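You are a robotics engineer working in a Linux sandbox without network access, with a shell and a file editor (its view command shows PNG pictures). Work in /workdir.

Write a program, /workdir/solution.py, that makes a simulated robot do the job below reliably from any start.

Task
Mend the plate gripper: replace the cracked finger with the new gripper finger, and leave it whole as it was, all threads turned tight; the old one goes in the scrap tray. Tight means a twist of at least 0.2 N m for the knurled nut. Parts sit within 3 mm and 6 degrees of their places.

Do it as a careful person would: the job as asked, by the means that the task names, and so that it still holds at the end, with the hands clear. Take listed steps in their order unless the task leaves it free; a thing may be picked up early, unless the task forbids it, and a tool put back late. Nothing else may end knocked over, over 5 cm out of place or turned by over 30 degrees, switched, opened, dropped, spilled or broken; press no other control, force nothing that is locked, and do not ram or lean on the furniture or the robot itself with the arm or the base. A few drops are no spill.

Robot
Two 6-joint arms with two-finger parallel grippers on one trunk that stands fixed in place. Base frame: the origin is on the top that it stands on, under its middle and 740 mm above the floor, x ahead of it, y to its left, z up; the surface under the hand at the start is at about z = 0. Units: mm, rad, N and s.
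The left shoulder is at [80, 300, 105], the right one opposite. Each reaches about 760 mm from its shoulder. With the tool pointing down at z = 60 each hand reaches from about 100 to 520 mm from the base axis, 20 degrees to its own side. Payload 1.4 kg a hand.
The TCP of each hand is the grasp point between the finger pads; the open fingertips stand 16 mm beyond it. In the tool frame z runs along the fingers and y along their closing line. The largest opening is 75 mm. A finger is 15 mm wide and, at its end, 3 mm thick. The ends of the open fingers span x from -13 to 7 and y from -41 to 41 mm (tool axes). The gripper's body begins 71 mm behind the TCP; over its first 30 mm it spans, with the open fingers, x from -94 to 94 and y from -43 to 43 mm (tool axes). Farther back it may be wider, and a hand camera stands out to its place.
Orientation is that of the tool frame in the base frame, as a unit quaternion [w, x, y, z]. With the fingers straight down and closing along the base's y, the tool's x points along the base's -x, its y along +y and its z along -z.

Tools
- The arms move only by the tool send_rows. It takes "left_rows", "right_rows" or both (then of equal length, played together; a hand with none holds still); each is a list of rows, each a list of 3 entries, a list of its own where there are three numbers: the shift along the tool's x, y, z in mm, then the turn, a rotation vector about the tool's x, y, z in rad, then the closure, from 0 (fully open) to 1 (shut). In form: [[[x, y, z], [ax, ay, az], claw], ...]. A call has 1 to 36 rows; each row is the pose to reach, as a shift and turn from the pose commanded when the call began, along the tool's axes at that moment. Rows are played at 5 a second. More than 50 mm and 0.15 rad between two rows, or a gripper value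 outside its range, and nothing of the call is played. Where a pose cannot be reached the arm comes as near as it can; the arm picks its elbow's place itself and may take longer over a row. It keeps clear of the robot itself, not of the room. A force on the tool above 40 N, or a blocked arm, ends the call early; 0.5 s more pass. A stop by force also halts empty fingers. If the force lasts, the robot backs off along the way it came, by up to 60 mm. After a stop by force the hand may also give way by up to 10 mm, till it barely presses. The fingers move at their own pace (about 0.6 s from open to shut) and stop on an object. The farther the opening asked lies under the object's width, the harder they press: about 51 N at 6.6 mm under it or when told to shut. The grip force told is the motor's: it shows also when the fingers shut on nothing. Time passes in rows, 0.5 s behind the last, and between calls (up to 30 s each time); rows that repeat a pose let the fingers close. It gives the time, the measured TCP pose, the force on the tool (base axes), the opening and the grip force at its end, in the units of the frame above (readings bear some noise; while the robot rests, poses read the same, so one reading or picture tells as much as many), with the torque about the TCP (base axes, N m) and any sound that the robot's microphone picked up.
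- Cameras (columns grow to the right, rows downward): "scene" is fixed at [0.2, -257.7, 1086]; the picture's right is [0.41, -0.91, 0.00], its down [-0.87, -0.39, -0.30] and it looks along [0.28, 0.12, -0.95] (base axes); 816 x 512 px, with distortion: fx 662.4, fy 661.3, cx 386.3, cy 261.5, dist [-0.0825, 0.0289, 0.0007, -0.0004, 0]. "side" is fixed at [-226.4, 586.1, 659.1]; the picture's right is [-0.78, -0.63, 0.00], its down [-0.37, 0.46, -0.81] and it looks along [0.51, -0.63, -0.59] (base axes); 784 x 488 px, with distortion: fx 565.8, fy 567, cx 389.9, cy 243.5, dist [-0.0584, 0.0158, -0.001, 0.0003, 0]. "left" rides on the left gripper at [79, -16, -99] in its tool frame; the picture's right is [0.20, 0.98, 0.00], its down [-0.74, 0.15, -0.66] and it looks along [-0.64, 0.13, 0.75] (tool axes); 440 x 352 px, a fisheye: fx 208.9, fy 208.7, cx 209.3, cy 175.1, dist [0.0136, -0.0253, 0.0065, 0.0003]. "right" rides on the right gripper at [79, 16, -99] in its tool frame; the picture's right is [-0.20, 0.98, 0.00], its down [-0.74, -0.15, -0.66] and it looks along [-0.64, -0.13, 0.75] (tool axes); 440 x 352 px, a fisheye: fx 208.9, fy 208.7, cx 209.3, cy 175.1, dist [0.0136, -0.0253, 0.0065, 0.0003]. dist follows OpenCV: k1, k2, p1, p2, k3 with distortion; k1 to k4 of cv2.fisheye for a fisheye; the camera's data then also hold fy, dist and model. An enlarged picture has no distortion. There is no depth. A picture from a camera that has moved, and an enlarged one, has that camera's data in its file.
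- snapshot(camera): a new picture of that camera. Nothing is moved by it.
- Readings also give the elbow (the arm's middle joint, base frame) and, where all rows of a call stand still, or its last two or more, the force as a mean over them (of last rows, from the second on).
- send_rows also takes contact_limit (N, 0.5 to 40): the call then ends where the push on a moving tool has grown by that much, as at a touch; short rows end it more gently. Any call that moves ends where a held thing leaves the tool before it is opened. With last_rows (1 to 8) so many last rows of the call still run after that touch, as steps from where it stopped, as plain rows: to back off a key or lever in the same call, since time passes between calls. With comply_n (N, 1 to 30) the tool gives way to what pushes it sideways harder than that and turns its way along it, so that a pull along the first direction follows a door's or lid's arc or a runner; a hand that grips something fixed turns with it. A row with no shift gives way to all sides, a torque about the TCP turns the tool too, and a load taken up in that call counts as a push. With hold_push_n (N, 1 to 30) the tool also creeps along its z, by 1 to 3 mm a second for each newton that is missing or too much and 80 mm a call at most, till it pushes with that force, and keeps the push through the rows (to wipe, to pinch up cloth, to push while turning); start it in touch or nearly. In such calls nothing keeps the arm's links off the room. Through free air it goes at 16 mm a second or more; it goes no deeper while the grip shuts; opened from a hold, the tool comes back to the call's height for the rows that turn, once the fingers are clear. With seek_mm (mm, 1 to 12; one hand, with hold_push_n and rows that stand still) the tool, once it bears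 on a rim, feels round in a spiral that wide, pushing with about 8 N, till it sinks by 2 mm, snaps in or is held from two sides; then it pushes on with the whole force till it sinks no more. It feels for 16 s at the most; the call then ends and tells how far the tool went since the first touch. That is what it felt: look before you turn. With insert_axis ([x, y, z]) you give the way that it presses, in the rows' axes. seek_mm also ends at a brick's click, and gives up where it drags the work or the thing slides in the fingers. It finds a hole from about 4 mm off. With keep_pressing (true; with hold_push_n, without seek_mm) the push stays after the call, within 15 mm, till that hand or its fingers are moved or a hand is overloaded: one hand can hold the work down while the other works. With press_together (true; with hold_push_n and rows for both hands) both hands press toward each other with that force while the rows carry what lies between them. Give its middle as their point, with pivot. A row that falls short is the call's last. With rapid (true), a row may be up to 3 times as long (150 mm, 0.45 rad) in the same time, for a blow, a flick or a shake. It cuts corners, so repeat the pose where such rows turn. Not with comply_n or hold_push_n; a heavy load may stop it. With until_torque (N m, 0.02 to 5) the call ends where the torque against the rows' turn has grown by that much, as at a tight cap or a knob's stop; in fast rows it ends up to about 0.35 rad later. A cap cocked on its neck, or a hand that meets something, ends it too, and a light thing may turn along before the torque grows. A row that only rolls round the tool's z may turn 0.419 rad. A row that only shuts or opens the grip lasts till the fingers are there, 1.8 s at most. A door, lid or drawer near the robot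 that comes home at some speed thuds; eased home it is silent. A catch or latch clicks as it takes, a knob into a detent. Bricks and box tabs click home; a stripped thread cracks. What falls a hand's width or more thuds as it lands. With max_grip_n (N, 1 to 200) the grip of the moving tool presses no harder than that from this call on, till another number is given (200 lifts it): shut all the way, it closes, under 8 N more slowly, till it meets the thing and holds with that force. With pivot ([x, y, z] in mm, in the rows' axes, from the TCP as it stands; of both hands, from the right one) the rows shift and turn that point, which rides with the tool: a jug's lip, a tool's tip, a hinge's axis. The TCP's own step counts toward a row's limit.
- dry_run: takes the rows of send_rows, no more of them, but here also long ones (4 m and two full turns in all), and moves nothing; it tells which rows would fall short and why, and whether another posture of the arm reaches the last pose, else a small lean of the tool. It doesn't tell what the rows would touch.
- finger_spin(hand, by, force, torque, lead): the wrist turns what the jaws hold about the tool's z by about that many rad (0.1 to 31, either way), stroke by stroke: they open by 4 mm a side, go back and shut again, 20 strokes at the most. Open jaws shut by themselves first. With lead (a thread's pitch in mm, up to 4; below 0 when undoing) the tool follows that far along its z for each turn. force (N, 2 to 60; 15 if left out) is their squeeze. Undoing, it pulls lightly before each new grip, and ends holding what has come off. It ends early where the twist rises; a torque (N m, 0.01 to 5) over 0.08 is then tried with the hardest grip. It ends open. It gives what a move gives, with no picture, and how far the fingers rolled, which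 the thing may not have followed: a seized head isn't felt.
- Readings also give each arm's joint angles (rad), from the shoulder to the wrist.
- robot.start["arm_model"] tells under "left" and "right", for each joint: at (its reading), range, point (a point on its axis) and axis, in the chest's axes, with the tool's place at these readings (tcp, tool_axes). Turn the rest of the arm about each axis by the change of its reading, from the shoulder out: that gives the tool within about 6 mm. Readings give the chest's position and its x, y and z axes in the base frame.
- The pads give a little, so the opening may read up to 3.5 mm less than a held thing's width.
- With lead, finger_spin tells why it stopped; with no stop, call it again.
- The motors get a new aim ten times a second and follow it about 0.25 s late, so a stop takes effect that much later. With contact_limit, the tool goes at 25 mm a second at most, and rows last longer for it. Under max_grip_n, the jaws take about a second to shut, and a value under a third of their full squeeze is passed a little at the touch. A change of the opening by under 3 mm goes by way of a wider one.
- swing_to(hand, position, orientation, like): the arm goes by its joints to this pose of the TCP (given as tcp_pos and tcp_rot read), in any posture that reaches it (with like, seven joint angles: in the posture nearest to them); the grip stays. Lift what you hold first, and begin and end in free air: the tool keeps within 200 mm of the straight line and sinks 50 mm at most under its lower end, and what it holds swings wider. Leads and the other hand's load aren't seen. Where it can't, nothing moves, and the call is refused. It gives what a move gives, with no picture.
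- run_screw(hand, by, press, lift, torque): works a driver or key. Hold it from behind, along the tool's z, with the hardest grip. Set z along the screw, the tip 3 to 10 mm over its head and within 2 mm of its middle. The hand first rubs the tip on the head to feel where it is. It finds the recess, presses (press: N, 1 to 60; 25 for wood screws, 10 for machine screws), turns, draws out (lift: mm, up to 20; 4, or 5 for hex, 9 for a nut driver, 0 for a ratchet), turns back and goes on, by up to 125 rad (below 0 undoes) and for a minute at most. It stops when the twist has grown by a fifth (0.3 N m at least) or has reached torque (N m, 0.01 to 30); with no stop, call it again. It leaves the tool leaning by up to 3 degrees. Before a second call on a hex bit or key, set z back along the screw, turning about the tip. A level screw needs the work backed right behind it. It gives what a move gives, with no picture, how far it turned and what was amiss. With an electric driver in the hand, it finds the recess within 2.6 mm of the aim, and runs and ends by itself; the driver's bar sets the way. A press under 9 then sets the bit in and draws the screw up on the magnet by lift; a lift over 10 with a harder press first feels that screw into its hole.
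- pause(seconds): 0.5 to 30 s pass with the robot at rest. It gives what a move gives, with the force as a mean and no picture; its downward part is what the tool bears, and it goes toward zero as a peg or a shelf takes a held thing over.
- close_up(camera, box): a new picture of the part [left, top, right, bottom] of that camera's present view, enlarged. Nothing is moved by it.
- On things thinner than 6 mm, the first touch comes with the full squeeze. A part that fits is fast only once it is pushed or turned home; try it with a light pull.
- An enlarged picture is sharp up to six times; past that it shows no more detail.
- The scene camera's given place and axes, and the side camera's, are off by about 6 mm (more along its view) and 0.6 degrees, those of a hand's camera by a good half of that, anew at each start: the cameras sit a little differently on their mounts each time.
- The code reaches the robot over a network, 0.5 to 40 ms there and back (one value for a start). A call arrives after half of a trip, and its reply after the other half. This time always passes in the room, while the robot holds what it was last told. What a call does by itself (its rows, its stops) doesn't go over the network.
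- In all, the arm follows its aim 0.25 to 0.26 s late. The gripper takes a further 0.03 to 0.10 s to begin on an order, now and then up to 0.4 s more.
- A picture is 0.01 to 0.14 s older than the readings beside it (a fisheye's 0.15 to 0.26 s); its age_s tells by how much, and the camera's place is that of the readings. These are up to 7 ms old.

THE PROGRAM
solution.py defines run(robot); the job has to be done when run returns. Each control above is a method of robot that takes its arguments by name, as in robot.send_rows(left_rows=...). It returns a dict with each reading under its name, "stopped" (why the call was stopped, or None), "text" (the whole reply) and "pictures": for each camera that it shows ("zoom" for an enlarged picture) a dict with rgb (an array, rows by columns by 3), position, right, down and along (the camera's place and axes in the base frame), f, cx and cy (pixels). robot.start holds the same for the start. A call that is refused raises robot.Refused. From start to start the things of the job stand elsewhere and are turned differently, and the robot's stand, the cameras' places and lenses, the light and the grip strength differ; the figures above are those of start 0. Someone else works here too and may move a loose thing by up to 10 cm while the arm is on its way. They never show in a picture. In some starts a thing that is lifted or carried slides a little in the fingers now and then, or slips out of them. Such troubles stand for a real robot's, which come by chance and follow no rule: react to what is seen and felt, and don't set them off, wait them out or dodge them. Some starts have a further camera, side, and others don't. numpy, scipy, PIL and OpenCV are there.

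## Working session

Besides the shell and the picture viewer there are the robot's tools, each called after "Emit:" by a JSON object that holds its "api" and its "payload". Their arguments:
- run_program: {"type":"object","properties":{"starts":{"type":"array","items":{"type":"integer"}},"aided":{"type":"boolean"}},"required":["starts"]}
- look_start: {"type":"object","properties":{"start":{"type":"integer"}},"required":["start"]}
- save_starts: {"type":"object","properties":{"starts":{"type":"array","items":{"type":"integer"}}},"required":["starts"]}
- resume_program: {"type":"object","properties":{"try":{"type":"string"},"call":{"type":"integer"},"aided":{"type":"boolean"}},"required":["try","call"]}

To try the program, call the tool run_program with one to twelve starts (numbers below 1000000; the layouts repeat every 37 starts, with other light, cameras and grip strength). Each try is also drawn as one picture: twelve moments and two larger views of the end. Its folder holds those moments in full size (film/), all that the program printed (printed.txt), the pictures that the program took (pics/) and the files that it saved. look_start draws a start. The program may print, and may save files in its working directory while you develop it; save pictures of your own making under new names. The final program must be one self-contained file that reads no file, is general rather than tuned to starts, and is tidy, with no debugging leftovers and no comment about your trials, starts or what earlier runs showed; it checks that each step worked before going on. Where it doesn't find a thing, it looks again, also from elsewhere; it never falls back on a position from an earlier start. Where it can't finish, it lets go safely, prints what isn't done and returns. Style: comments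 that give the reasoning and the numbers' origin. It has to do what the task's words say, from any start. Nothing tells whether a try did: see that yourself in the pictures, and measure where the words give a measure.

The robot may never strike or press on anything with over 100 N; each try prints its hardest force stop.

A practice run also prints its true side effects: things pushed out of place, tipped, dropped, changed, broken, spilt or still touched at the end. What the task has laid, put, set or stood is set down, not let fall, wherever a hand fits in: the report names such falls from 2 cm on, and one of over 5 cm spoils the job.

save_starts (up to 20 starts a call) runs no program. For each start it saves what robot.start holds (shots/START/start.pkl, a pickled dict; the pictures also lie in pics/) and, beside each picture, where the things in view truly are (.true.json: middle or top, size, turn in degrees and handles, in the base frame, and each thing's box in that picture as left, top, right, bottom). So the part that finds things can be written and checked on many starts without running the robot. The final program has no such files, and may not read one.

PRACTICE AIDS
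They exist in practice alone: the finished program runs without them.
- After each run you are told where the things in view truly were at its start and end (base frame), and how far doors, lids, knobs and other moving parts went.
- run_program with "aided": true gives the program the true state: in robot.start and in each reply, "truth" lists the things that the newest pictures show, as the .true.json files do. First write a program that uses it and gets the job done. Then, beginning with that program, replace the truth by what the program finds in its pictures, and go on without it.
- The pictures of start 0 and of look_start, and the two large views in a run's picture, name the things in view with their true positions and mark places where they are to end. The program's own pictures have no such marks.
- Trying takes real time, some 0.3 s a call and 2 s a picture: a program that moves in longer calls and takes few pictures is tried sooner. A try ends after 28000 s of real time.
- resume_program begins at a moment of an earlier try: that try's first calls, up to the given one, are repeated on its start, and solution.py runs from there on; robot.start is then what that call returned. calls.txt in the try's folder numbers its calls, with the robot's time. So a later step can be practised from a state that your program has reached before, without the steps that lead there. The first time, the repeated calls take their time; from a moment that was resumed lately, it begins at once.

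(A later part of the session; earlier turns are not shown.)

Emit:
{"api": "run_program", "payload": {"starts": [1072,1073,1074,1075,1076,1077,1078,1079,1080,1081,1082,1083]}}

```text
start 1072: the program ran to its end; ended at 786 s after 498 calls; force stops 0; side effects: none; picture: runs/062_start1072/film.png
truly, at the start (base frame, mm): gripper finger middle [157.0, 8.0, 42.0], turned 90.0 degrees; finger clamp middle [207.0, 8.0, 52.0], turned -90.0 degrees; gripper finger middle [223.0, -233.0, 23.0], turned -90.0 degrees; finger clamp middle [207.0, -108.0, 52.0], turned -90.0 degrees; knurled nut middle [218.0, 8.0, 65.0], turned -90.0 degrees; knurled nut middle [218.0, -108.0, 65.0], turned -90.0 degrees; cracked finger middle [157.0, -108.0, 42.0], turned -90.0 degrees; scrap top [237.0, 180.0, 4.0], turned -73.0 degrees; spares rest middle [224.0, -233.0, 9.0], turned -90.0 degrees; leaflet middle [451.0, -390.0, 133.0], turned -96.0 degrees; scrap tray middle [237.0, 180.0, 15.0], turned -73.0 degrees
truly, at the end (base frame, mm): gripper finger middle [156.0, 8.0, 42.0], turned 90.0 degrees; finger clamp middle [207.0, 8.0, 52.0], turned -90.0 degrees; gripper finger middle [156.0, -108.0, 42.0], turned -90.0 degrees; finger clamp middle [207.0, -108.0, 52.0], turned -90.0 degrees; knurled nut middle [218.0, 8.0, 65.0], turned -115.0 degrees; knurled nut middle [218.0, -108.0, 65.0], turned 137.0 degrees; cracked finger middle [236.0, 180.0, 10.0], turned -72.0 degrees; scrap top [237.0, 173.0, 4.0], turned -73.0 degrees; spares rest middle [224.0, -233.0, 9.0], turned -90.0 degrees; leaflet middle [445.0, -422.0, 133.0], turned -95.0 degrees; scrap tray middle [237.0, 173.0, 15.0], turned -73.0 degrees
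Not done: the other knurled nut is not known to be tight

start 1073: the program ran to its end; ended at 699 s after 428 calls; force stops 0; side effects: none; picture: runs/062_start1073/film.png
truly, at the start (base frame, mm): gripper finger middle [257.0, 58.0, 42.0], turned 90.0 degrees; finger clamp middle [307.0, 58.0, 52.0], turned -90.0 degrees; gripper finger middle [261.0, -190.0, 23.0], turned -122.0 degrees; finger clamp middle [307.0, -58.0, 52.0], turned -90.0 degrees; knurled nut middle [318.0, 58.0, 65.0], turned -90.0 degrees; knurled nut middle [318.0, -58.0, 65.0], turned -90.0 degrees; cracked finger middle [257.0, -58.0, 42.0], turned -90.0 degrees; scrap top [319.0, 237.0, 4.0], turned -120.0 degrees; scrap tray middle [319.0, 237.0, 15.0], turned -120.0 degrees; leaflet middle [559.0, -326.0, 133.0], turned -80.0 degrees; spares rest middle [262.0, -191.0, 9.0], turned -122.0 degrees
truly, at the end (base frame, mm): gripper finger middle [257.0, 58.0, 42.0], turned 90.0 degrees; finger clamp middle [307.0, 58.0, 52.0], turned -90.0 degrees; gripper finger middle [256.0, -58.0, 42.0], turned -90.0 degrees; finger clamp middle [307.0, -58.0, 52.0], turned -89.0 degrees; knurled nut middle [318.0, 58.0, 65.0], turned -111.0 degrees; knurled nut middle [318.0, -58.0, 65.0], turned -131.0 degrees; cracked finger middle [320.0, 242.0, 10.0], turned -119.0 degrees; scrap top [323.0, 245.0, 4.0], turned -120.0 degrees; scrap tray middle [323.0, 245.0, 15.0], turned -120.0 degrees; spares rest middle [262.0, -191.0, 9.0], turned -122.0 degrees
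The plate gripper is mended.

start 1074: the program ran to its end; ended at 723 s after 464 calls; force stops 0; side effects: none; picture: runs/062_start1074/film.png
truly, at the start (base frame, mm): gripper finger middle [257.0, 8.0, 42.0], turned 90.0 degrees; finger clamp middle [307.0, 8.0, 52.0], turned -90.0 degrees; gripper finger middle [302.0, -218.0, 23.0], turned -97.0 degrees; finger clamp middle [307.0, -108.0, 52.0], turned -90.0 degrees; knurled nut middle [318.0, 8.0, 65.0], turned -90.0 degrees; knurled nut middle [318.0, -108.0, 65.0], turned -90.0 degrees; cracked finger middle [257.0, -108.0, 42.0], turned -90.0 degrees; scrap top [211.0, 155.0, 4.0], turned -112.0 degrees; spares rest middle [304.0, -219.0, 9.0], turned -97.0 degrees; leaflet middle [600.0, -306.0, 133.0], turned -93.0 degrees; scrap tray middle [211.0, 155.0, 15.0], turned -112.0 degrees
truly, at the end (base frame, mm): gripper finger middle [257.0, 8.0, 42.0], turned 90.0 degrees; finger clamp middle [307.0, 8.0, 52.0], turned -90.0 degrees; gripper finger middle [256.0, -108.0, 42.0], turned -90.0 degrees; finger clamp middle [307.0, -108.0, 52.0], turned -91.0 degrees; knurled nut middle [318.0, 8.0, 65.0], turned -112.0 degrees; knurled nut middle [318.0, -108.0, 65.0], turned 69.0 degrees; cracked finger middle [211.0, 156.0, 10.0], turned 53.0 degrees; scrap top [216.0, 160.0, 4.0], turned -112.0 degrees; spares rest middle [304.0, -219.0, 9.0], turned -97.0 degrees; scrap tray middle [216.0, 160.0, 15.0], turned -112.0 degrees
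The plate gripper is mended.

start 1075: the program ran to its end; ended at 748 s after 463 calls; force stops 0; side effects: none; picture: runs/062_start1075/film.png
truly, at the start (base frame, mm): gripper finger middle [257.0, 108.0, 42.0], turned 90.0 degrees; finger clamp middle [307.0, 108.0, 52.0], turned -90.0 degrees; gripper finger middle [241.0, -104.0, 23.0], turned -102.0 degrees; finger clamp middle [307.0, -8.0, 52.0], turned -90.0 degrees; knurled nut middle [318.0, 108.0, 65.0], turned -90.0 degrees; knurled nut middle [318.0, -8.0, 65.0], turned -90.0 degrees; cracked finger middle [257.0, -8.0, 42.0], turned -90.0 degrees; scrap top [298.0, 275.0, 4.0], turned -107.0 degrees; scrap tray middle [298.0, 275.0, 15.0], turned -107.0 degrees; leaflet middle [595.0, -216.0, 133.0], turned -96.0 degrees; spares rest middle [242.0, -104.0, 9.0], turned -102.0 degrees
truly, at the end (base frame, mm): gripper finger middle [257.0, 108.0, 42.0], turned 90.0 degrees; finger clamp middle [307.0, 108.0, 52.0], turned -90.0 degrees; gripper finger middle [257.0, -8.0, 42.0], turned -90.0 degrees; finger clamp middle [307.0, -8.0, 52.0], turned -91.0 degrees; knurled nut middle [318.0, 108.0, 65.0], turned -112.0 degrees; knurled nut middle [318.0, -8.0, 65.0], turned -106.0 degrees; cracked finger middle [295.0, 271.0, 10.0], turned -107.0 degrees; scrap top [295.0, 268.0, 4.0], turned -107.0 degrees; scrap tray middle [295.0, 268.0, 15.0], turned -107.0 degrees
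The plate gripper is mended.

start 1076: the program ran to its end; ended at 721 s after 490 calls; force stops 0; side effects: none; picture: runs/062_start1076/film.png
truly, at the start (base frame, mm): gripper finger middle [379.0, 34.0, 42.0], turned -135.0 degrees; finger clamp middle [343.0, 70.0, 52.0], turned 45.0 degrees; gripper finger middle [576.0, 91.0, 23.0], turned 43.0 degrees; finger clamp middle [425.0, 152.0, 52.0], turned 45.0 degrees; knurled nut middle [335.0, 78.0, 65.0], turned 45.0 degrees; knurled nut middle [417.0, 160.0, 65.0], turned 45.0 degrees; cracked finger middle [461.0, 116.0, 42.0], turned 45.0 degrees; scrap top [218.0, 27.0, 4.0], turned 62.0 degrees; leaflet middle [453.0, 511.0, 133.0], turned 32.0 degrees; spares rest middle [575.0, 92.0, 9.0], turned 43.0 degrees; scrap tray middle [218.0, 27.0, 15.0], turned 62.0 degrees
truly, at the end (base frame, mm): gripper finger middle [379.0, 34.0, 42.0], turned -135.0 degrees; finger clamp middle [343.0, 70.0, 52.0], turned 45.0 degrees; gripper finger middle [461.0, 117.0, 42.0], turned 46.0 degrees; finger clamp middle [425.0, 152.0, 52.0], turned 43.0 degrees; knurled nut middle [335.0, 78.0, 65.0], turned 24.0 degrees; knurled nut middle [417.0, 160.0, 65.0], turned 57.0 degrees; cracked finger middle [214.0, 29.0, 10.0], turned 64.0 degrees; scrap top [217.0, 26.0, 4.0], turned 62.0 degrees; leaflet middle [453.0, 511.0, 133.0], turned 32.0 degrees; scrap tray middle [217.0, 26.0, 15.0], turned 62.0 degrees; spares rest middle [575.0, 92.0, 9.0], turned 43.0 degrees
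The plate gripper is mended.

start 1077: the program ran to its end; ended at 690 s after 439 calls; force stops 0; side effects: none; picture: runs/062_start1077/film.png
truly, at the start (base frame, mm): gripper finger middle [257.0, 8.0, 42.0], turned 90.0 degrees; finger clamp middle [307.0, 8.0, 52.0], turned -90.0 degrees; gripper finger middle [196.0, -202.0, 23.0], turned -117.0 degrees; finger clamp middle [307.0, -108.0, 52.0], turned -90.0 degrees; knurled nut middle [318.0, 8.0, 65.0], turned -90.0 degrees; knurled nut middle [318.0, -108.0, 65.0], turned -90.0 degrees; cracked finger middle [257.0, -108.0, 42.0], turned -90.0 degrees; scrap top [217.0, 131.0, 4.0], turned -81.0 degrees; leaflet middle [555.0, -344.0, 133.0], turned -78.0 degrees; spares rest middle [197.0, -203.0, 9.0], turned -117.0 degrees; scrap tray middle [217.0, 131.0, 15.0], turned -81.0 degrees
truly, at the end (base frame, mm): gripper finger middle [257.0, 8.0, 42.0], turned 90.0 degrees; finger clamp middle [307.0, 8.0, 52.0], turned -90.0 degrees; gripper finger middle [256.0, -108.0, 42.0], turned -90.0 degrees; finger clamp middle [307.0, -108.0, 52.0], turned -91.0 degrees; knurled nut middle [318.0, 8.0, 65.0], turned -110.0 degrees; knurled nut middle [318.0, -108.0, 65.0], turned 68.0 degrees; cracked finger middle [215.0, 131.0, 10.0], turned -81.0 degrees; scrap top [215.0, 139.0, 4.0], turned -81.0 degrees; spares rest middle [197.0, -203.0, 9.0], turned -117.0 degrees; scrap tray middle [215.0, 139.0, 15.0], turned -81.0 degrees
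The plate gripper is mended.

start 1078: the program ran to its end; ended at 1026 s after 690 calls; force stops 0; side effects: none; picture: runs/062_start1078/film.png
truly, at the start (base frame, mm): gripper finger middle [257.0, 58.0, 42.0], turned 90.0 degrees; finger clamp middle [307.0, 58.0, 52.0], turned -90.0 degrees; gripper finger middle [299.0, -172.0, 23.0], turned -117.0 degrees; finger clamp middle [307.0, -58.0, 52.0], turned -90.0 degrees; knurled nut middle [318.0, 58.0, 65.0], turned -90.0 degrees; knurled nut middle [318.0, -58.0, 65.0], turned -90.0 degrees; cracked finger middle [257.0, -58.0, 42.0], turned -90.0 degrees; scrap top [395.0, 192.0, 4.0], turned -81.0 degrees; scrap tray middle [395.0, 192.0, 15.0], turned -81.0 degrees; spares rest middle [301.0, -173.0, 9.0], turned -117.0 degrees; leaflet middle [610.0, -230.0, 133.0], turned -84.0 degrees
truly, at the end (base frame, mm): gripper finger middle [257.0, 58.0, 42.0], turned 90.0 degrees; finger clamp middle [307.0, 58.0, 52.0], turned -90.0 degrees; gripper finger middle [257.0, -60.0, 42.0], turned -88.0 degrees; finger clamp middle [307.0, -59.0, 52.0], turned -90.0 degrees; knurled nut middle [318.0, 58.0, 65.0], turned -111.0 degrees; knurled nut middle [318.0, -58.0, 65.0], turned 7.0 degrees; cracked finger middle [393.0, 195.0, 10.0], turned 100.0 degrees; scrap top [394.0, 193.0, 4.0], turned -81.0 degrees; spares rest middle [301.0, -173.0, 9.0], turned -117.0 degrees
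The plate gripper is mended.

start 1079: the program ran to its end; ended at 710 s after 451 calls; force stops 0; side effects: none; picture: runs/062_start1079/film.png
truly, at the start (base frame, mm): gripper finger middle [257.0, 8.0, 42.0], turned 90.0 degrees; finger clamp middle [307.0, 8.0, 52.0], turned -90.0 degrees; gripper finger middle [388.0, -216.0, 23.0], turned -97.0 degrees; finger clamp middle [307.0, -108.0, 52.0], turned -90.0 degrees; knurled nut middle [318.0, 8.0, 65.0], turned -90.0 degrees; knurled nut middle [318.0, -108.0, 65.0], turned -90.0 degrees; cracked finger middle [257.0, -108.0, 42.0], turned -90.0 degrees; scrap top [305.0, 167.0, 4.0], turned -107.0 degrees; spares rest middle [390.0, -216.0, 9.0], turned -97.0 degrees; scrap tray middle [305.0, 167.0, 15.0], turned -107.0 degrees; leaflet middle [600.0, -250.0, 133.0], turned -85.0 degrees
truly, at the end (base frame, mm): gripper finger middle [257.0, 8.0, 42.0], turned 90.0 degrees; finger clamp middle [307.0, 8.0, 52.0], turned -90.0 degrees; gripper finger middle [256.0, -108.0, 42.0], turned -90.0 degrees; finger clamp middle [307.0, -108.0, 52.0], turned -93.0 degrees; knurled nut middle [318.0, 8.0, 65.0], turned -111.0 degrees; knurled nut middle [318.0, -108.0, 65.0], turned -74.0 degrees; cracked finger middle [302.0, 173.0, 10.0], turned -107.0 degrees; scrap top [308.0, 174.0, 4.0], turned -107.0 degrees; scrap tray middle [308.0, 174.0, 15.0], turned -107.0 degrees; spares rest middle [390.0, -216.0, 9.0], turned -97.0 degrees
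The plate gripper is mended.

start 1080: the program ran to its end; ended at 714 s after 444 calls; force stops 0; side effects: none; picture: runs/062_start1080/film.png
truly, at the start (base frame, mm): gripper finger middle [207.0, 108.0, 42.0], turned 90.0 degrees; finger clamp middle [257.0, 108.0, 52.0], turned -90.0 degrees; gripper finger middle [256.0, -156.0, 23.0], turned -118.0 degrees; finger clamp middle [257.0, -8.0, 52.0], turned -90.0 degrees; knurled nut middle [268.0, 108.0, 65.0], turned -90.0 degrees; knurled nut middle [268.0, -8.0, 65.0], turned -90.0 degrees; cracked finger middle [207.0, -8.0, 42.0], turned -90.0 degrees; scrap top [320.0, 293.0, 4.0], turned -90.0 degrees; scrap tray middle [320.0, 293.0, 15.0], turned -90.0 degrees; leaflet middle [529.0, -182.0, 133.0], turned -103.0 degrees; spares rest middle [258.0, -157.0, 9.0], turned -118.0 degrees
truly, at the end (base frame, mm): gripper finger middle [207.0, 108.0, 42.0], turned 90.0 degrees; finger clamp middle [257.0, 108.0, 52.0], turned -90.0 degrees; gripper finger middle [206.0, -9.0, 42.0], turned -89.0 degrees; finger clamp middle [257.0, -8.0, 52.0], turned -91.0 degrees; knurled nut middle [268.0, 108.0, 65.0], turned -111.0 degrees; knurled nut middle [268.0, -8.0, 65.0], turned 61.0 degrees; cracked finger middle [318.0, 291.0, 10.0], turned -90.0 degrees; scrap top [320.0, 285.0, 4.0], turned -90.0 degrees; scrap tray middle [320.0, 285.0, 15.0], turned -90.0 degrees; spares rest middle [258.0, -157.0, 9.0], turned -118.0 degrees
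The plate gripper is mended.

start 1081: the program ran to its end; ended at 732 s after 467 calls; force stops 0; side effects: none; picture: runs/062_start1081/film.png
truly, at the start (base frame, mm): gripper finger middle [257.0, 8.0, 42.0], turned 90.0 degrees; finger clamp middle [307.0, 8.0, 52.0], turned -90.0 degrees; gripper finger middle [296.0, -204.0, 23.0], turned -103.0 degrees; finger clamp middle [307.0, -108.0, 52.0], turned -90.0 degrees; knurled nut middle [318.0, 8.0, 65.0], turned -90.0 degrees; knurled nut middle [318.0, -108.0, 65.0], turned -90.0 degrees; cracked finger middle [257.0, -108.0, 42.0], turned -90.0 degrees; scrap top [282.0, 146.0, 4.0], turned -96.0 degrees; leaflet middle [562.0, -344.0, 133.0], turned -98.0 degrees; spares rest middle [297.0, -204.0, 9.0], turned -103.0 degrees; scrap tray middle [282.0, 146.0, 15.0], turned -96.0 degrees
truly, at the end (base frame, mm): gripper finger middle [257.0, 8.0, 42.0], turned 90.0 degrees; finger clamp middle [307.0, 8.0, 52.0], turned -90.0 degrees; gripper finger middle [256.0, -108.0, 42.0], turned -90.0 degrees; finger clamp middle [307.0, -108.0, 52.0], turned -89.0 degrees; knurled nut middle [318.0, 8.0, 65.0], turned -111.0 degrees; knurled nut middle [318.0, -108.0, 65.0], turned 71.0 degrees; cracked finger middle [280.0, 153.0, 10.0], turned -96.0 degrees; scrap top [283.0, 154.0, 4.0], turned -97.0 degrees; spares rest middle [298.0, -204.0, 9.0], turned -103.0 degrees; scrap tray middle [283.0, 154.0, 15.0], turned -97.0 degrees
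The plate gripper is mended.

start 1082: the program ran to its end; ended at 666 s after 430 calls; force stops 0; side effects: none; picture: runs/062_start1082/film.png
truly, at the start (base frame, mm): gripper finger middle [257.0, 8.0, 42.0], turned 90.0 degrees; finger clamp middle [307.0, 8.0, 52.0], turned -90.0 degrees; gripper finger middle [192.0, -204.0, 23.0], turned -110.0 degrees; finger clamp middle [307.0, -108.0, 52.0], turned -90.0 degrees; knurled nut middle [318.0, 8.0, 65.0], turned -90.0 degrees; knurled nut middle [318.0, -108.0, 65.0], turned -90.0 degrees; cracked finger middle [257.0, -108.0, 42.0], turned -90.0 degrees; scrap top [237.0, 150.0, 4.0], turned -83.0 degrees; leaflet middle [575.0, -224.0, 133.0], turned -95.0 degrees; scrap tray middle [237.0, 150.0, 15.0], turned -83.0 degrees; spares rest middle [194.0, -205.0, 9.0], turned -110.0 degrees
truly, at the end (base frame, mm): gripper finger middle [257.0, 8.0, 42.0], turned 90.0 degrees; finger clamp middle [307.0, 8.0, 52.0], turned -90.0 degrees; gripper finger middle [256.0, -108.0, 42.0], turned -90.0 degrees; finger clamp middle [307.0, -108.0, 52.0], turned -90.0 degrees; knurled nut middle [318.0, 8.0, 65.0], turned -110.0 degrees; knurled nut middle [318.0, -108.0, 65.0], turned -63.0 degrees; cracked finger middle [234.0, 150.0, 10.0], turned -82.0 degrees; scrap top [236.0, 157.0, 4.0], turned -82.0 degrees; spares rest middle [194.0, -205.0, 9.0], turned -110.0 degrees; scrap tray middle [236.0, 157.0, 15.0], turned -82.0 degrees
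The plate gripper is mended.

start 1083: the program ran to its end; ended at 704 s after 437 calls; force stops 0; side effects: none; picture: runs/062_start1083/film.png
truly, at the start (base frame, mm): gripper finger middle [257.0, 8.0, 42.0], turned 90.0 degrees; finger clamp middle [307.0, 8.0, 52.0], turned -90.0 degrees; gripper finger middle [221.0, -217.0, 23.0], turned -68.0 degrees; finger clamp middle [307.0, -108.0, 52.0], turned -90.0 degrees; knurled nut middle [318.0, 8.0, 65.0], turned -90.0 degrees; knurled nut middle [318.0, -108.0, 65.0], turned -90.0 degrees; cracked finger middle [257.0, -108.0, 42.0], turned -90.0 degrees; scrap top [272.0, 186.0, 4.0], turned -73.0 degrees; spares rest middle [222.0, -216.0, 9.0], turned -68.0 degrees; scrap tray middle [272.0, 186.0, 15.0], turned -73.0 degrees; leaflet middle [511.0, -404.0, 133.0], turned -79.0 degrees
truly, at the end (base frame, mm): gripper finger middle [257.0, 8.0, 42.0], turned 90.0 degrees; finger clamp middle [307.0, 8.0, 52.0], turned -90.0 degrees; gripper finger middle [256.0, -108.0, 42.0], turned -90.0 degrees; finger clamp middle [307.0, -108.0, 52.0], turned -90.0 degrees; knurled nut middle [318.0, 8.0, 65.0], turned -111.0 degrees; knurled nut middle [318.0, -108.0, 65.0], turned 68.0 degrees; cracked finger middle [268.0, 187.0, 10.0], turned -72.0 degrees; scrap top [272.0, 186.0, 4.0], turned -73.0 degrees; spares rest middle [222.0, -216.0, 9.0], turned -68.0 degrees; scrap tray middle [272.0, 186.0, 15.0], turned -73.0 degrees; leaflet middle [540.0, -412.0, 133.0], turned -87.0 degrees
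The plate gripper is mended.
```

```bash
cd /workdir; for d in runs/062_*; do echo "$d: $(grep -n swing_to $d/calls.txt | awk -F: '$1>4{printf "%s ",$1}') | $(cat $d/printed.txt | tr '\n' ' ')"; done; for s in 1072 1083; do ls runs/062_start$s/pics | grep scene.png | tr '\n' ' '; echo; ls runs/062_start$s/film; head -24 runs/062_start$s/calls.txt | awk '{printf "%s:%s:%s  ",$1,$2,substr($4,1,6)}'; echo; done; cat src/f_plan.py
```

```text
runs/062_start1072:  | Not done: the other knurled nut is not known to be tight 
runs/062_start1073:  | The plate gripper is mended. 
runs/062_start1074:  | The plate gripper is mended. 
runs/062_start1075:  | The plate gripper is mended. 
runs/062_start1076:  | The plate gripper is mended. 
runs/062_start1077:  | The plate gripper is mended. 
runs/062_start1078: 162  | The plate gripper is mended. 
runs/062_start1079:  | The plate gripper is mended. 
runs/062_start1080:  | The plate gripper is mended. 
runs/062_start1081:  | The plate gripper is mended. 
runs/062_start1082:  | The plate gripper is mended. 
runs/062_start1083:  | The plate gripper is mended. 
000_scene.png 005_scene.png 007_scene.png 016_scene.png 018_scene.png 024_scene.png 224_scene.png 254_scene.png 
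00_0s.png
01_33s.png
02_64s.png
03_96s.png
04_137s.png
05_177s.png
06_259s.png
07_321s.png
08_432s.png
09_537s.png
10_711s.png
11_786s.png
1:0.9:swing_  2:2.1:send_r  3:2.8:swing_  4:4.6:send_r  5:4.7:snapsh  6:4.8:close_  7:7.8:snapsh  8:8.0:close_  9:21.9:close_  10:32.6:close_  11:41.5:send_r  12:46.1:send_r  13:46.1:snapsh  14:46.2:close_  15:49.0:snapsh  16:49.1:close_  17:51.5:close_  18:53.8:close_  19:56.0:close_  20:56.7:snapsh  21:57.8:close_  22:63.5:send_r  23:64.5:pause  24:64.6:snapsh  
000_scene.png 005_scene.png 007_scene.png 011_scene.png 015_scene.png 020_scene.png 021_scene.png 023_scene.png 034_scene.png 
00_0s.png
01_18s.png
02_30s.png
03_64s.png
04_106s.png
05_154s.png
06_208s.png
07_300s.png
08_421s.png
09_555s.png
10_617s.png
11_704s.png
1:0.9:swing_  2:2.0:send_r  3:2.8:swing_  4:4.5:send_r  5:4.6:snapsh  6:4.7:close_  7:7.3:snapsh  8:10.4:send_r  9:13.2:send_r  10:13.2:snapsh  11:15.8:send_r  12:18.4:send_r  13:18.4:snapsh  14:24.3:send_r  15:29.9:send_r  16:29.9:snapsh  17:30.0:snapsh  18:30.1:close_  19:32.5:snapsh  20:32.6:close_  21:35.0:close_  22:37.5:close_  23:39.7:close_  24:42.0:close_  


# ---------------------------------------------------------------- getting about

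HOVER = 30  # a hand looks from this far above its work: the jaws' tips then clear a part by 10 mm or more
FLOAT = 10  # a deep grip's tips touch the ground 6 mm before the part does
# What a plan leaves unused of each joint's range, for corrections by the camera (rad).
SPARE_RANGE = np.array([0.05, 0.05, 0.1, 0.02, 0.05, 0.15])


class Planner(Bench):
    """Chooses grips, places and routes that keep the hand clear of everything."""

    def room(self, points, besides=None):
        """How far some points keep from the things that stand about, up to 50 mm; the table doesn't count."""
        return min(t.shape.room(apply(inv(t.T), points), 50 + t.margin) - t.margin for t in self.standing(besides))

    def clear(self, arm, tool, opening, part):
        """Can the hand be there, on that part, with its joints and its jaws free?"""
        outward = unit((tool[:3, 3] - arm.base)[:2]) @ tool[:2, 2]
        # A quick test first: upright, the tool reaches 450 mm from the arm's base; leaning, 350 mm a rad more.
        if (tool[2, 2] > -0.2 or arm.distance(tool[:3, 3]) > 460 + 400 * outward
                or abs(wrapped(arm.bearing(tool[:3, 3]) - heading(tool) + np.pi)) > 2.2):
            return False
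        q, points = arm.joints(tool), apply(tool, arm.hull(opening))
        sway = 30 * (tilt(tool) - 0.25)  # of its body: the arm's errors were learnt with the tool nearly upright
        return (q is not None and (np.minimum(q - arm.low, arm.high - q) > SPARE_RANGE).all()
                and min(points[:, 2].min(), self.room(points, part)) > 1
                and (sway < 1 or self.room(apply(tool, arm.body), part) > sway))

    def serves(self, arm, part, grip, T, jaw_room=JAW_ROOM):
        """Can that arm hold the part so at pose T, lift it straight off, and get away from the tall things?"""
        opening = part.width(grip) + jaw_room
        # The jaws' tips may touch what the part lies on, and a hand may have seen it a little below the table.
        least = 2.5 - min(apply(T, part.shape.corners)[:, 2].min(), 0)
        return (all(self.clear(arm, raised(T @ grip, height), opening, part) for height in (least, self.lift_off(T)))
                and self.room(apply(raised(T @ grip, 100), arm.hull(opening)), part) > jaw_room)

    def on_table(self, part):
        return not part.holder and self.room(apply(part.T, part.shape.points), part) > 10 and part.centre()[2] < 16

    def lift_off(self, T):
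        """How far a part at pose T has to rise to be free of the stud or the ground."""
        return STUD_TOP + 5 - T[2, 3] if self.on_stud(T) else 15

    def free_places(self, part, near):
        """Poses on the bare table, with 35 mm all round for the jaws. Those near a point come first, unless
        they are within 250 mm of an arm's base or of the post, or over 390 mm out: a hand is cramped there."""
        reach = np.min([norm(TABLE_GRID - arm.base, axis=1) for arm in self.arms], axis=0)
        cramped = np.max([0 * reach, 250 - reach, 250 - norm(TABLE_GRID, axis=1), reach - 390], axis=0)
        for point in TABLE_GRID[np.argsort(norm((TABLE_GRID - near)[:, :2], axis=1) + 10 * cramped)]:
            if self.room(point[None] + [0, 0, 3], part) > 45:
                for yaw in np.array([0, 1, -1, 2, -2, 3, -3, 4, -4, 5, -5, 6]) * np.pi / 6:
                    T = flat(*point, heading(part.where()) + yaw) @ part.stance()
                    if self.room(apply(T, part.shape.points), part) > 35:
                        yield T

    def options(self, part):
        """All ways of holding a part: the best grips first, each with the nearer arm first."""
        arms = sorted(self.arms, key=lambda arm: arm.distance(self.unit.T[:3, 3]))
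        return [(arm, grip) for group in part.grips() for arm in arms for grip in group]

    def plan(self, part, goals, float_by):
        """An arm, a grip and the pose to take the part to: a goal, or else a place on the table from
        which another grip or the other arm gets it there. The jaws may let go float_by above a goal."""
        def reaching(options, T, height=0, jaw_room=JAW_ROOM):
            return ((arm, grip) for arm, grip in options if self.serves(arm, part, grip, raised(T, height), jaw_room))

        if not goals:
            raise Trouble("there is no room for the %s" % part.name)
        options, givers = self.options(part), []
        for jaw_room in (JAW_ROOM, TIGHT_ROOM):
            for giver in [(part.holder, inv(part.T))] if part.holder else reaching(options, part.T, 0, jaw_room):
                givers.append(giver)
                for goal in goals:
                    if any(reaching([giver], goal, float_by)):
                        return giver + (goal, True)
            if givers:
                break
        else:
            raise Trouble("no hand gets at the %s" % part.name)
        some = goals[::len(goals) // 50 + 1]
        takers = [option for option in options if any(any(reaching([option], goal, float_by)) for goal in some)]
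        between = (part.centre() + apply(goals[0], part.shape.middle)) / 2
        for place in islice(self.free_places(part, between), 1500) if takers else ():
            giver = next(reaching(givers[:12], place, FLOAT), None)
            if giver and any(reaching(takers[:12], place)):
                return giver + (place, False)
        raise Trouble("no way was found to carry the %s" % part.name)

    def route(self, arm, goal, need=14):
        """Joint angles of the lowest free way to a pose: up, across and down, and where something tall is in
        the way, round it at a fixed distance from the arm's base. Friction lets a fast hand stray by some
        8 mm, for which it needs room; twice as much if the arm has not seen the unit yet."""
        points = arm.hull(arm.opening)
        if arm.load:
            points = np.vstack([points, apply(arm.load.T, arm.load.shape.points[::3])])
        need = min(need * (2 - arm.calibrated), self.room(apply(raised(arm.tool(), 190 - arm.height()), points)) - 3)

        def drawn_in(T, radius):
            return pose(unit((T[:3, 3] - arm.base) * [1, 1, 0]) * (radius - arm.distance(T[:3, 3]))) @ T

        def free(q):
            placed = apply(arm.tool(q), points)
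            return min(placed[:, 2].min(), self.room(placed)) > need

        start, last = arm.tool(), arm.joints(goal)
        last = arm.joints(goal, lean=True) if last is None else last
        for radius in (None, 220, 320) if last is not None else ():
            for height in np.arange(min(start[2, 3], goal[2, 3]), 190, 10):
                ends = [raised(T, max(height - T[2, 3], 0)) for T in (start, goal)]
                poses = [ends[0]] + [drawn_in(T, radius) for T in ends if radius] + [ends[1]]
                corners = [arm.joints(T, arm.q if k < len(poses) / 2 else last, True) for k, T in enumerate(poses)]
                if all(q is not None and free(q) for q in corners) and all(
                        free(q) for a, b in zip(corners, corners[1:]) for q in arm.between(a, b, 20)):
                    return corners + [last]
        return None

    def travel(self, arm, goal):
        corners, step = self.route(arm, goal), 24 if arm.load else 36
        if corners is None:  # a narrow way is taken slowly
            corners, step = self.route(arm, goal, 3), 12
        if corners is None:
            raise Trouble("the %s hand has no free way" % arm.side)
        # The arm follows 0.25 s late: it is given a row more at each corner, so as not to cut it.
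        if arm.follow([q for a, b in zip([arm.q] + corners, corners) for q in arm.between(a, b, step) + [b]]):
            raise Lost()

    def park(self, arm, bearings=(1.4, 1.0, 0.6, 0.3, 0)):
        """Swings an arm out to its own side as far as it can, where it hides little and leaves the other one room."""
        for bearing in np.sign(arm.base[1]) * np.array(bearings):
            goal = flat(*arm.base, bearing) @ downward((220, 0, 130))
            if norm(gap(arm.tool(), goal)[:3]) < 30:
                return
            if self.route(arm, goal):
                return self.travel(arm, goal)

    def use(self, arm):
        """Makes way for an arm. The first time, it finds out how its camera and its joints are off."""
        for other in self.arms:
            if other is not arm:
                self.park(other)
        bearing = arm.bearing(self.unit.T[:3, 3])
        reach = np.clip(arm.distance(self.unit.T[:3, 3]) - 30, 220, 330)
        eye_known = arm.calibrated
        for aside, back in ((0, 0), (0.25, 30), (-0.25, 30), (0, 70)):
            if arm.calibrated:
                return
            eye_known = eye_known or self.calibrate_eye(arm)
            self.travel(arm, flat(*arm.base, bearing + aside) @ downward((reach - back, 0, 135), -2 * aside))
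            arm.calibrated = eye_known and self.look(arm)
        if not arm.calibrated:
            raise Trouble("the %s hand's camera doesn't find the plate gripper" % arm.side)

    def survey(self):
        """Finds everything with the scene camera, the arms first drawn in and then swung aside."""
        for arm in self.arms:
            arm.go(flat(*arm.base, arm.bearing(arm.tool()[:3, 3])) @ downward((220, 0, 135)), 150)
        self.find_unit()
        # The leaflet is tall and may stand beside an arm, which must not swing outward before that is known.
        with suppress(Trouble):
            self.look_for(self.leaflet, self.find_leaflet, [(), (-0.5,), (-0.9,)])
        for arm in self.arms:
            self.park(arm)
        if self.unit.T is None:
            self.look_for(self.unit, self.find_unit)
        for part in (self.nut, self.other_nut, self.clamp, self.old):
            part.T = self.seat(part)
        if self.leaflet.T is None:
            self.find_leaflet()
        self.look_for(self.tray, self.find_tray)
        self.look_for(self.new, self.find_spare)
        self.first_scene = self.picture("scene")
        for part in self.parts:
            part.first_pose = part.T

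    def look_for(self, thing, find, parkings=((), (2.0, 0.6), (0.3, 1.0))):
        """Tries to find a thing, and again with the arms elsewhere, as they may hide it or shade it."""
        for bearings in parkings:
            for arm in self.arms:
                self.park(arm, bearings)
            if find():
                return
        raise Trouble("the %s was not found" % thing.name)

    def review(self):
        """With the arms out of the way, finds the missing things again, and whatever else has moved."""
        last = {thing: thing.T for thing in self.things}
        for part in self.parts:
            if part in self.missing:
                part.T = self.rested(part, part.T)
        for arm in self.arms:
            if arm.height() < 110:
                arm.go(raised(arm.tool(), 30), 40)
            self.park(arm)
        finders = {self.leaflet: self.find_leaflet, self.tray: self.find_tray, self.rest: self.find_rest}
        finders.update({part: partial(self.find_part, part, last[part]) for part in self.parts})
        for thing in filter(finders.get, self.standing()):
            if thing in self.missing:
                self.look_for(thing, finders[thing])
                self.missing.remove(thing)
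            elif not self.on_stud(thing.T):
                fit = self.confirm(thing, [self.rested(thing, thing.T), thing.T])
                if fit:
                    thing.T = self.overhead @ fit.T
                # The flat parts show three quarters of their outline; a poorer fit may be to something else.
                if not fit or thing in (self.clamp, self.old, self.new) and fit.share < 0.65:
                    finders[thing]()  # it may just be hidden; a hand looks again before it touches it
        self.missing.clear()
```

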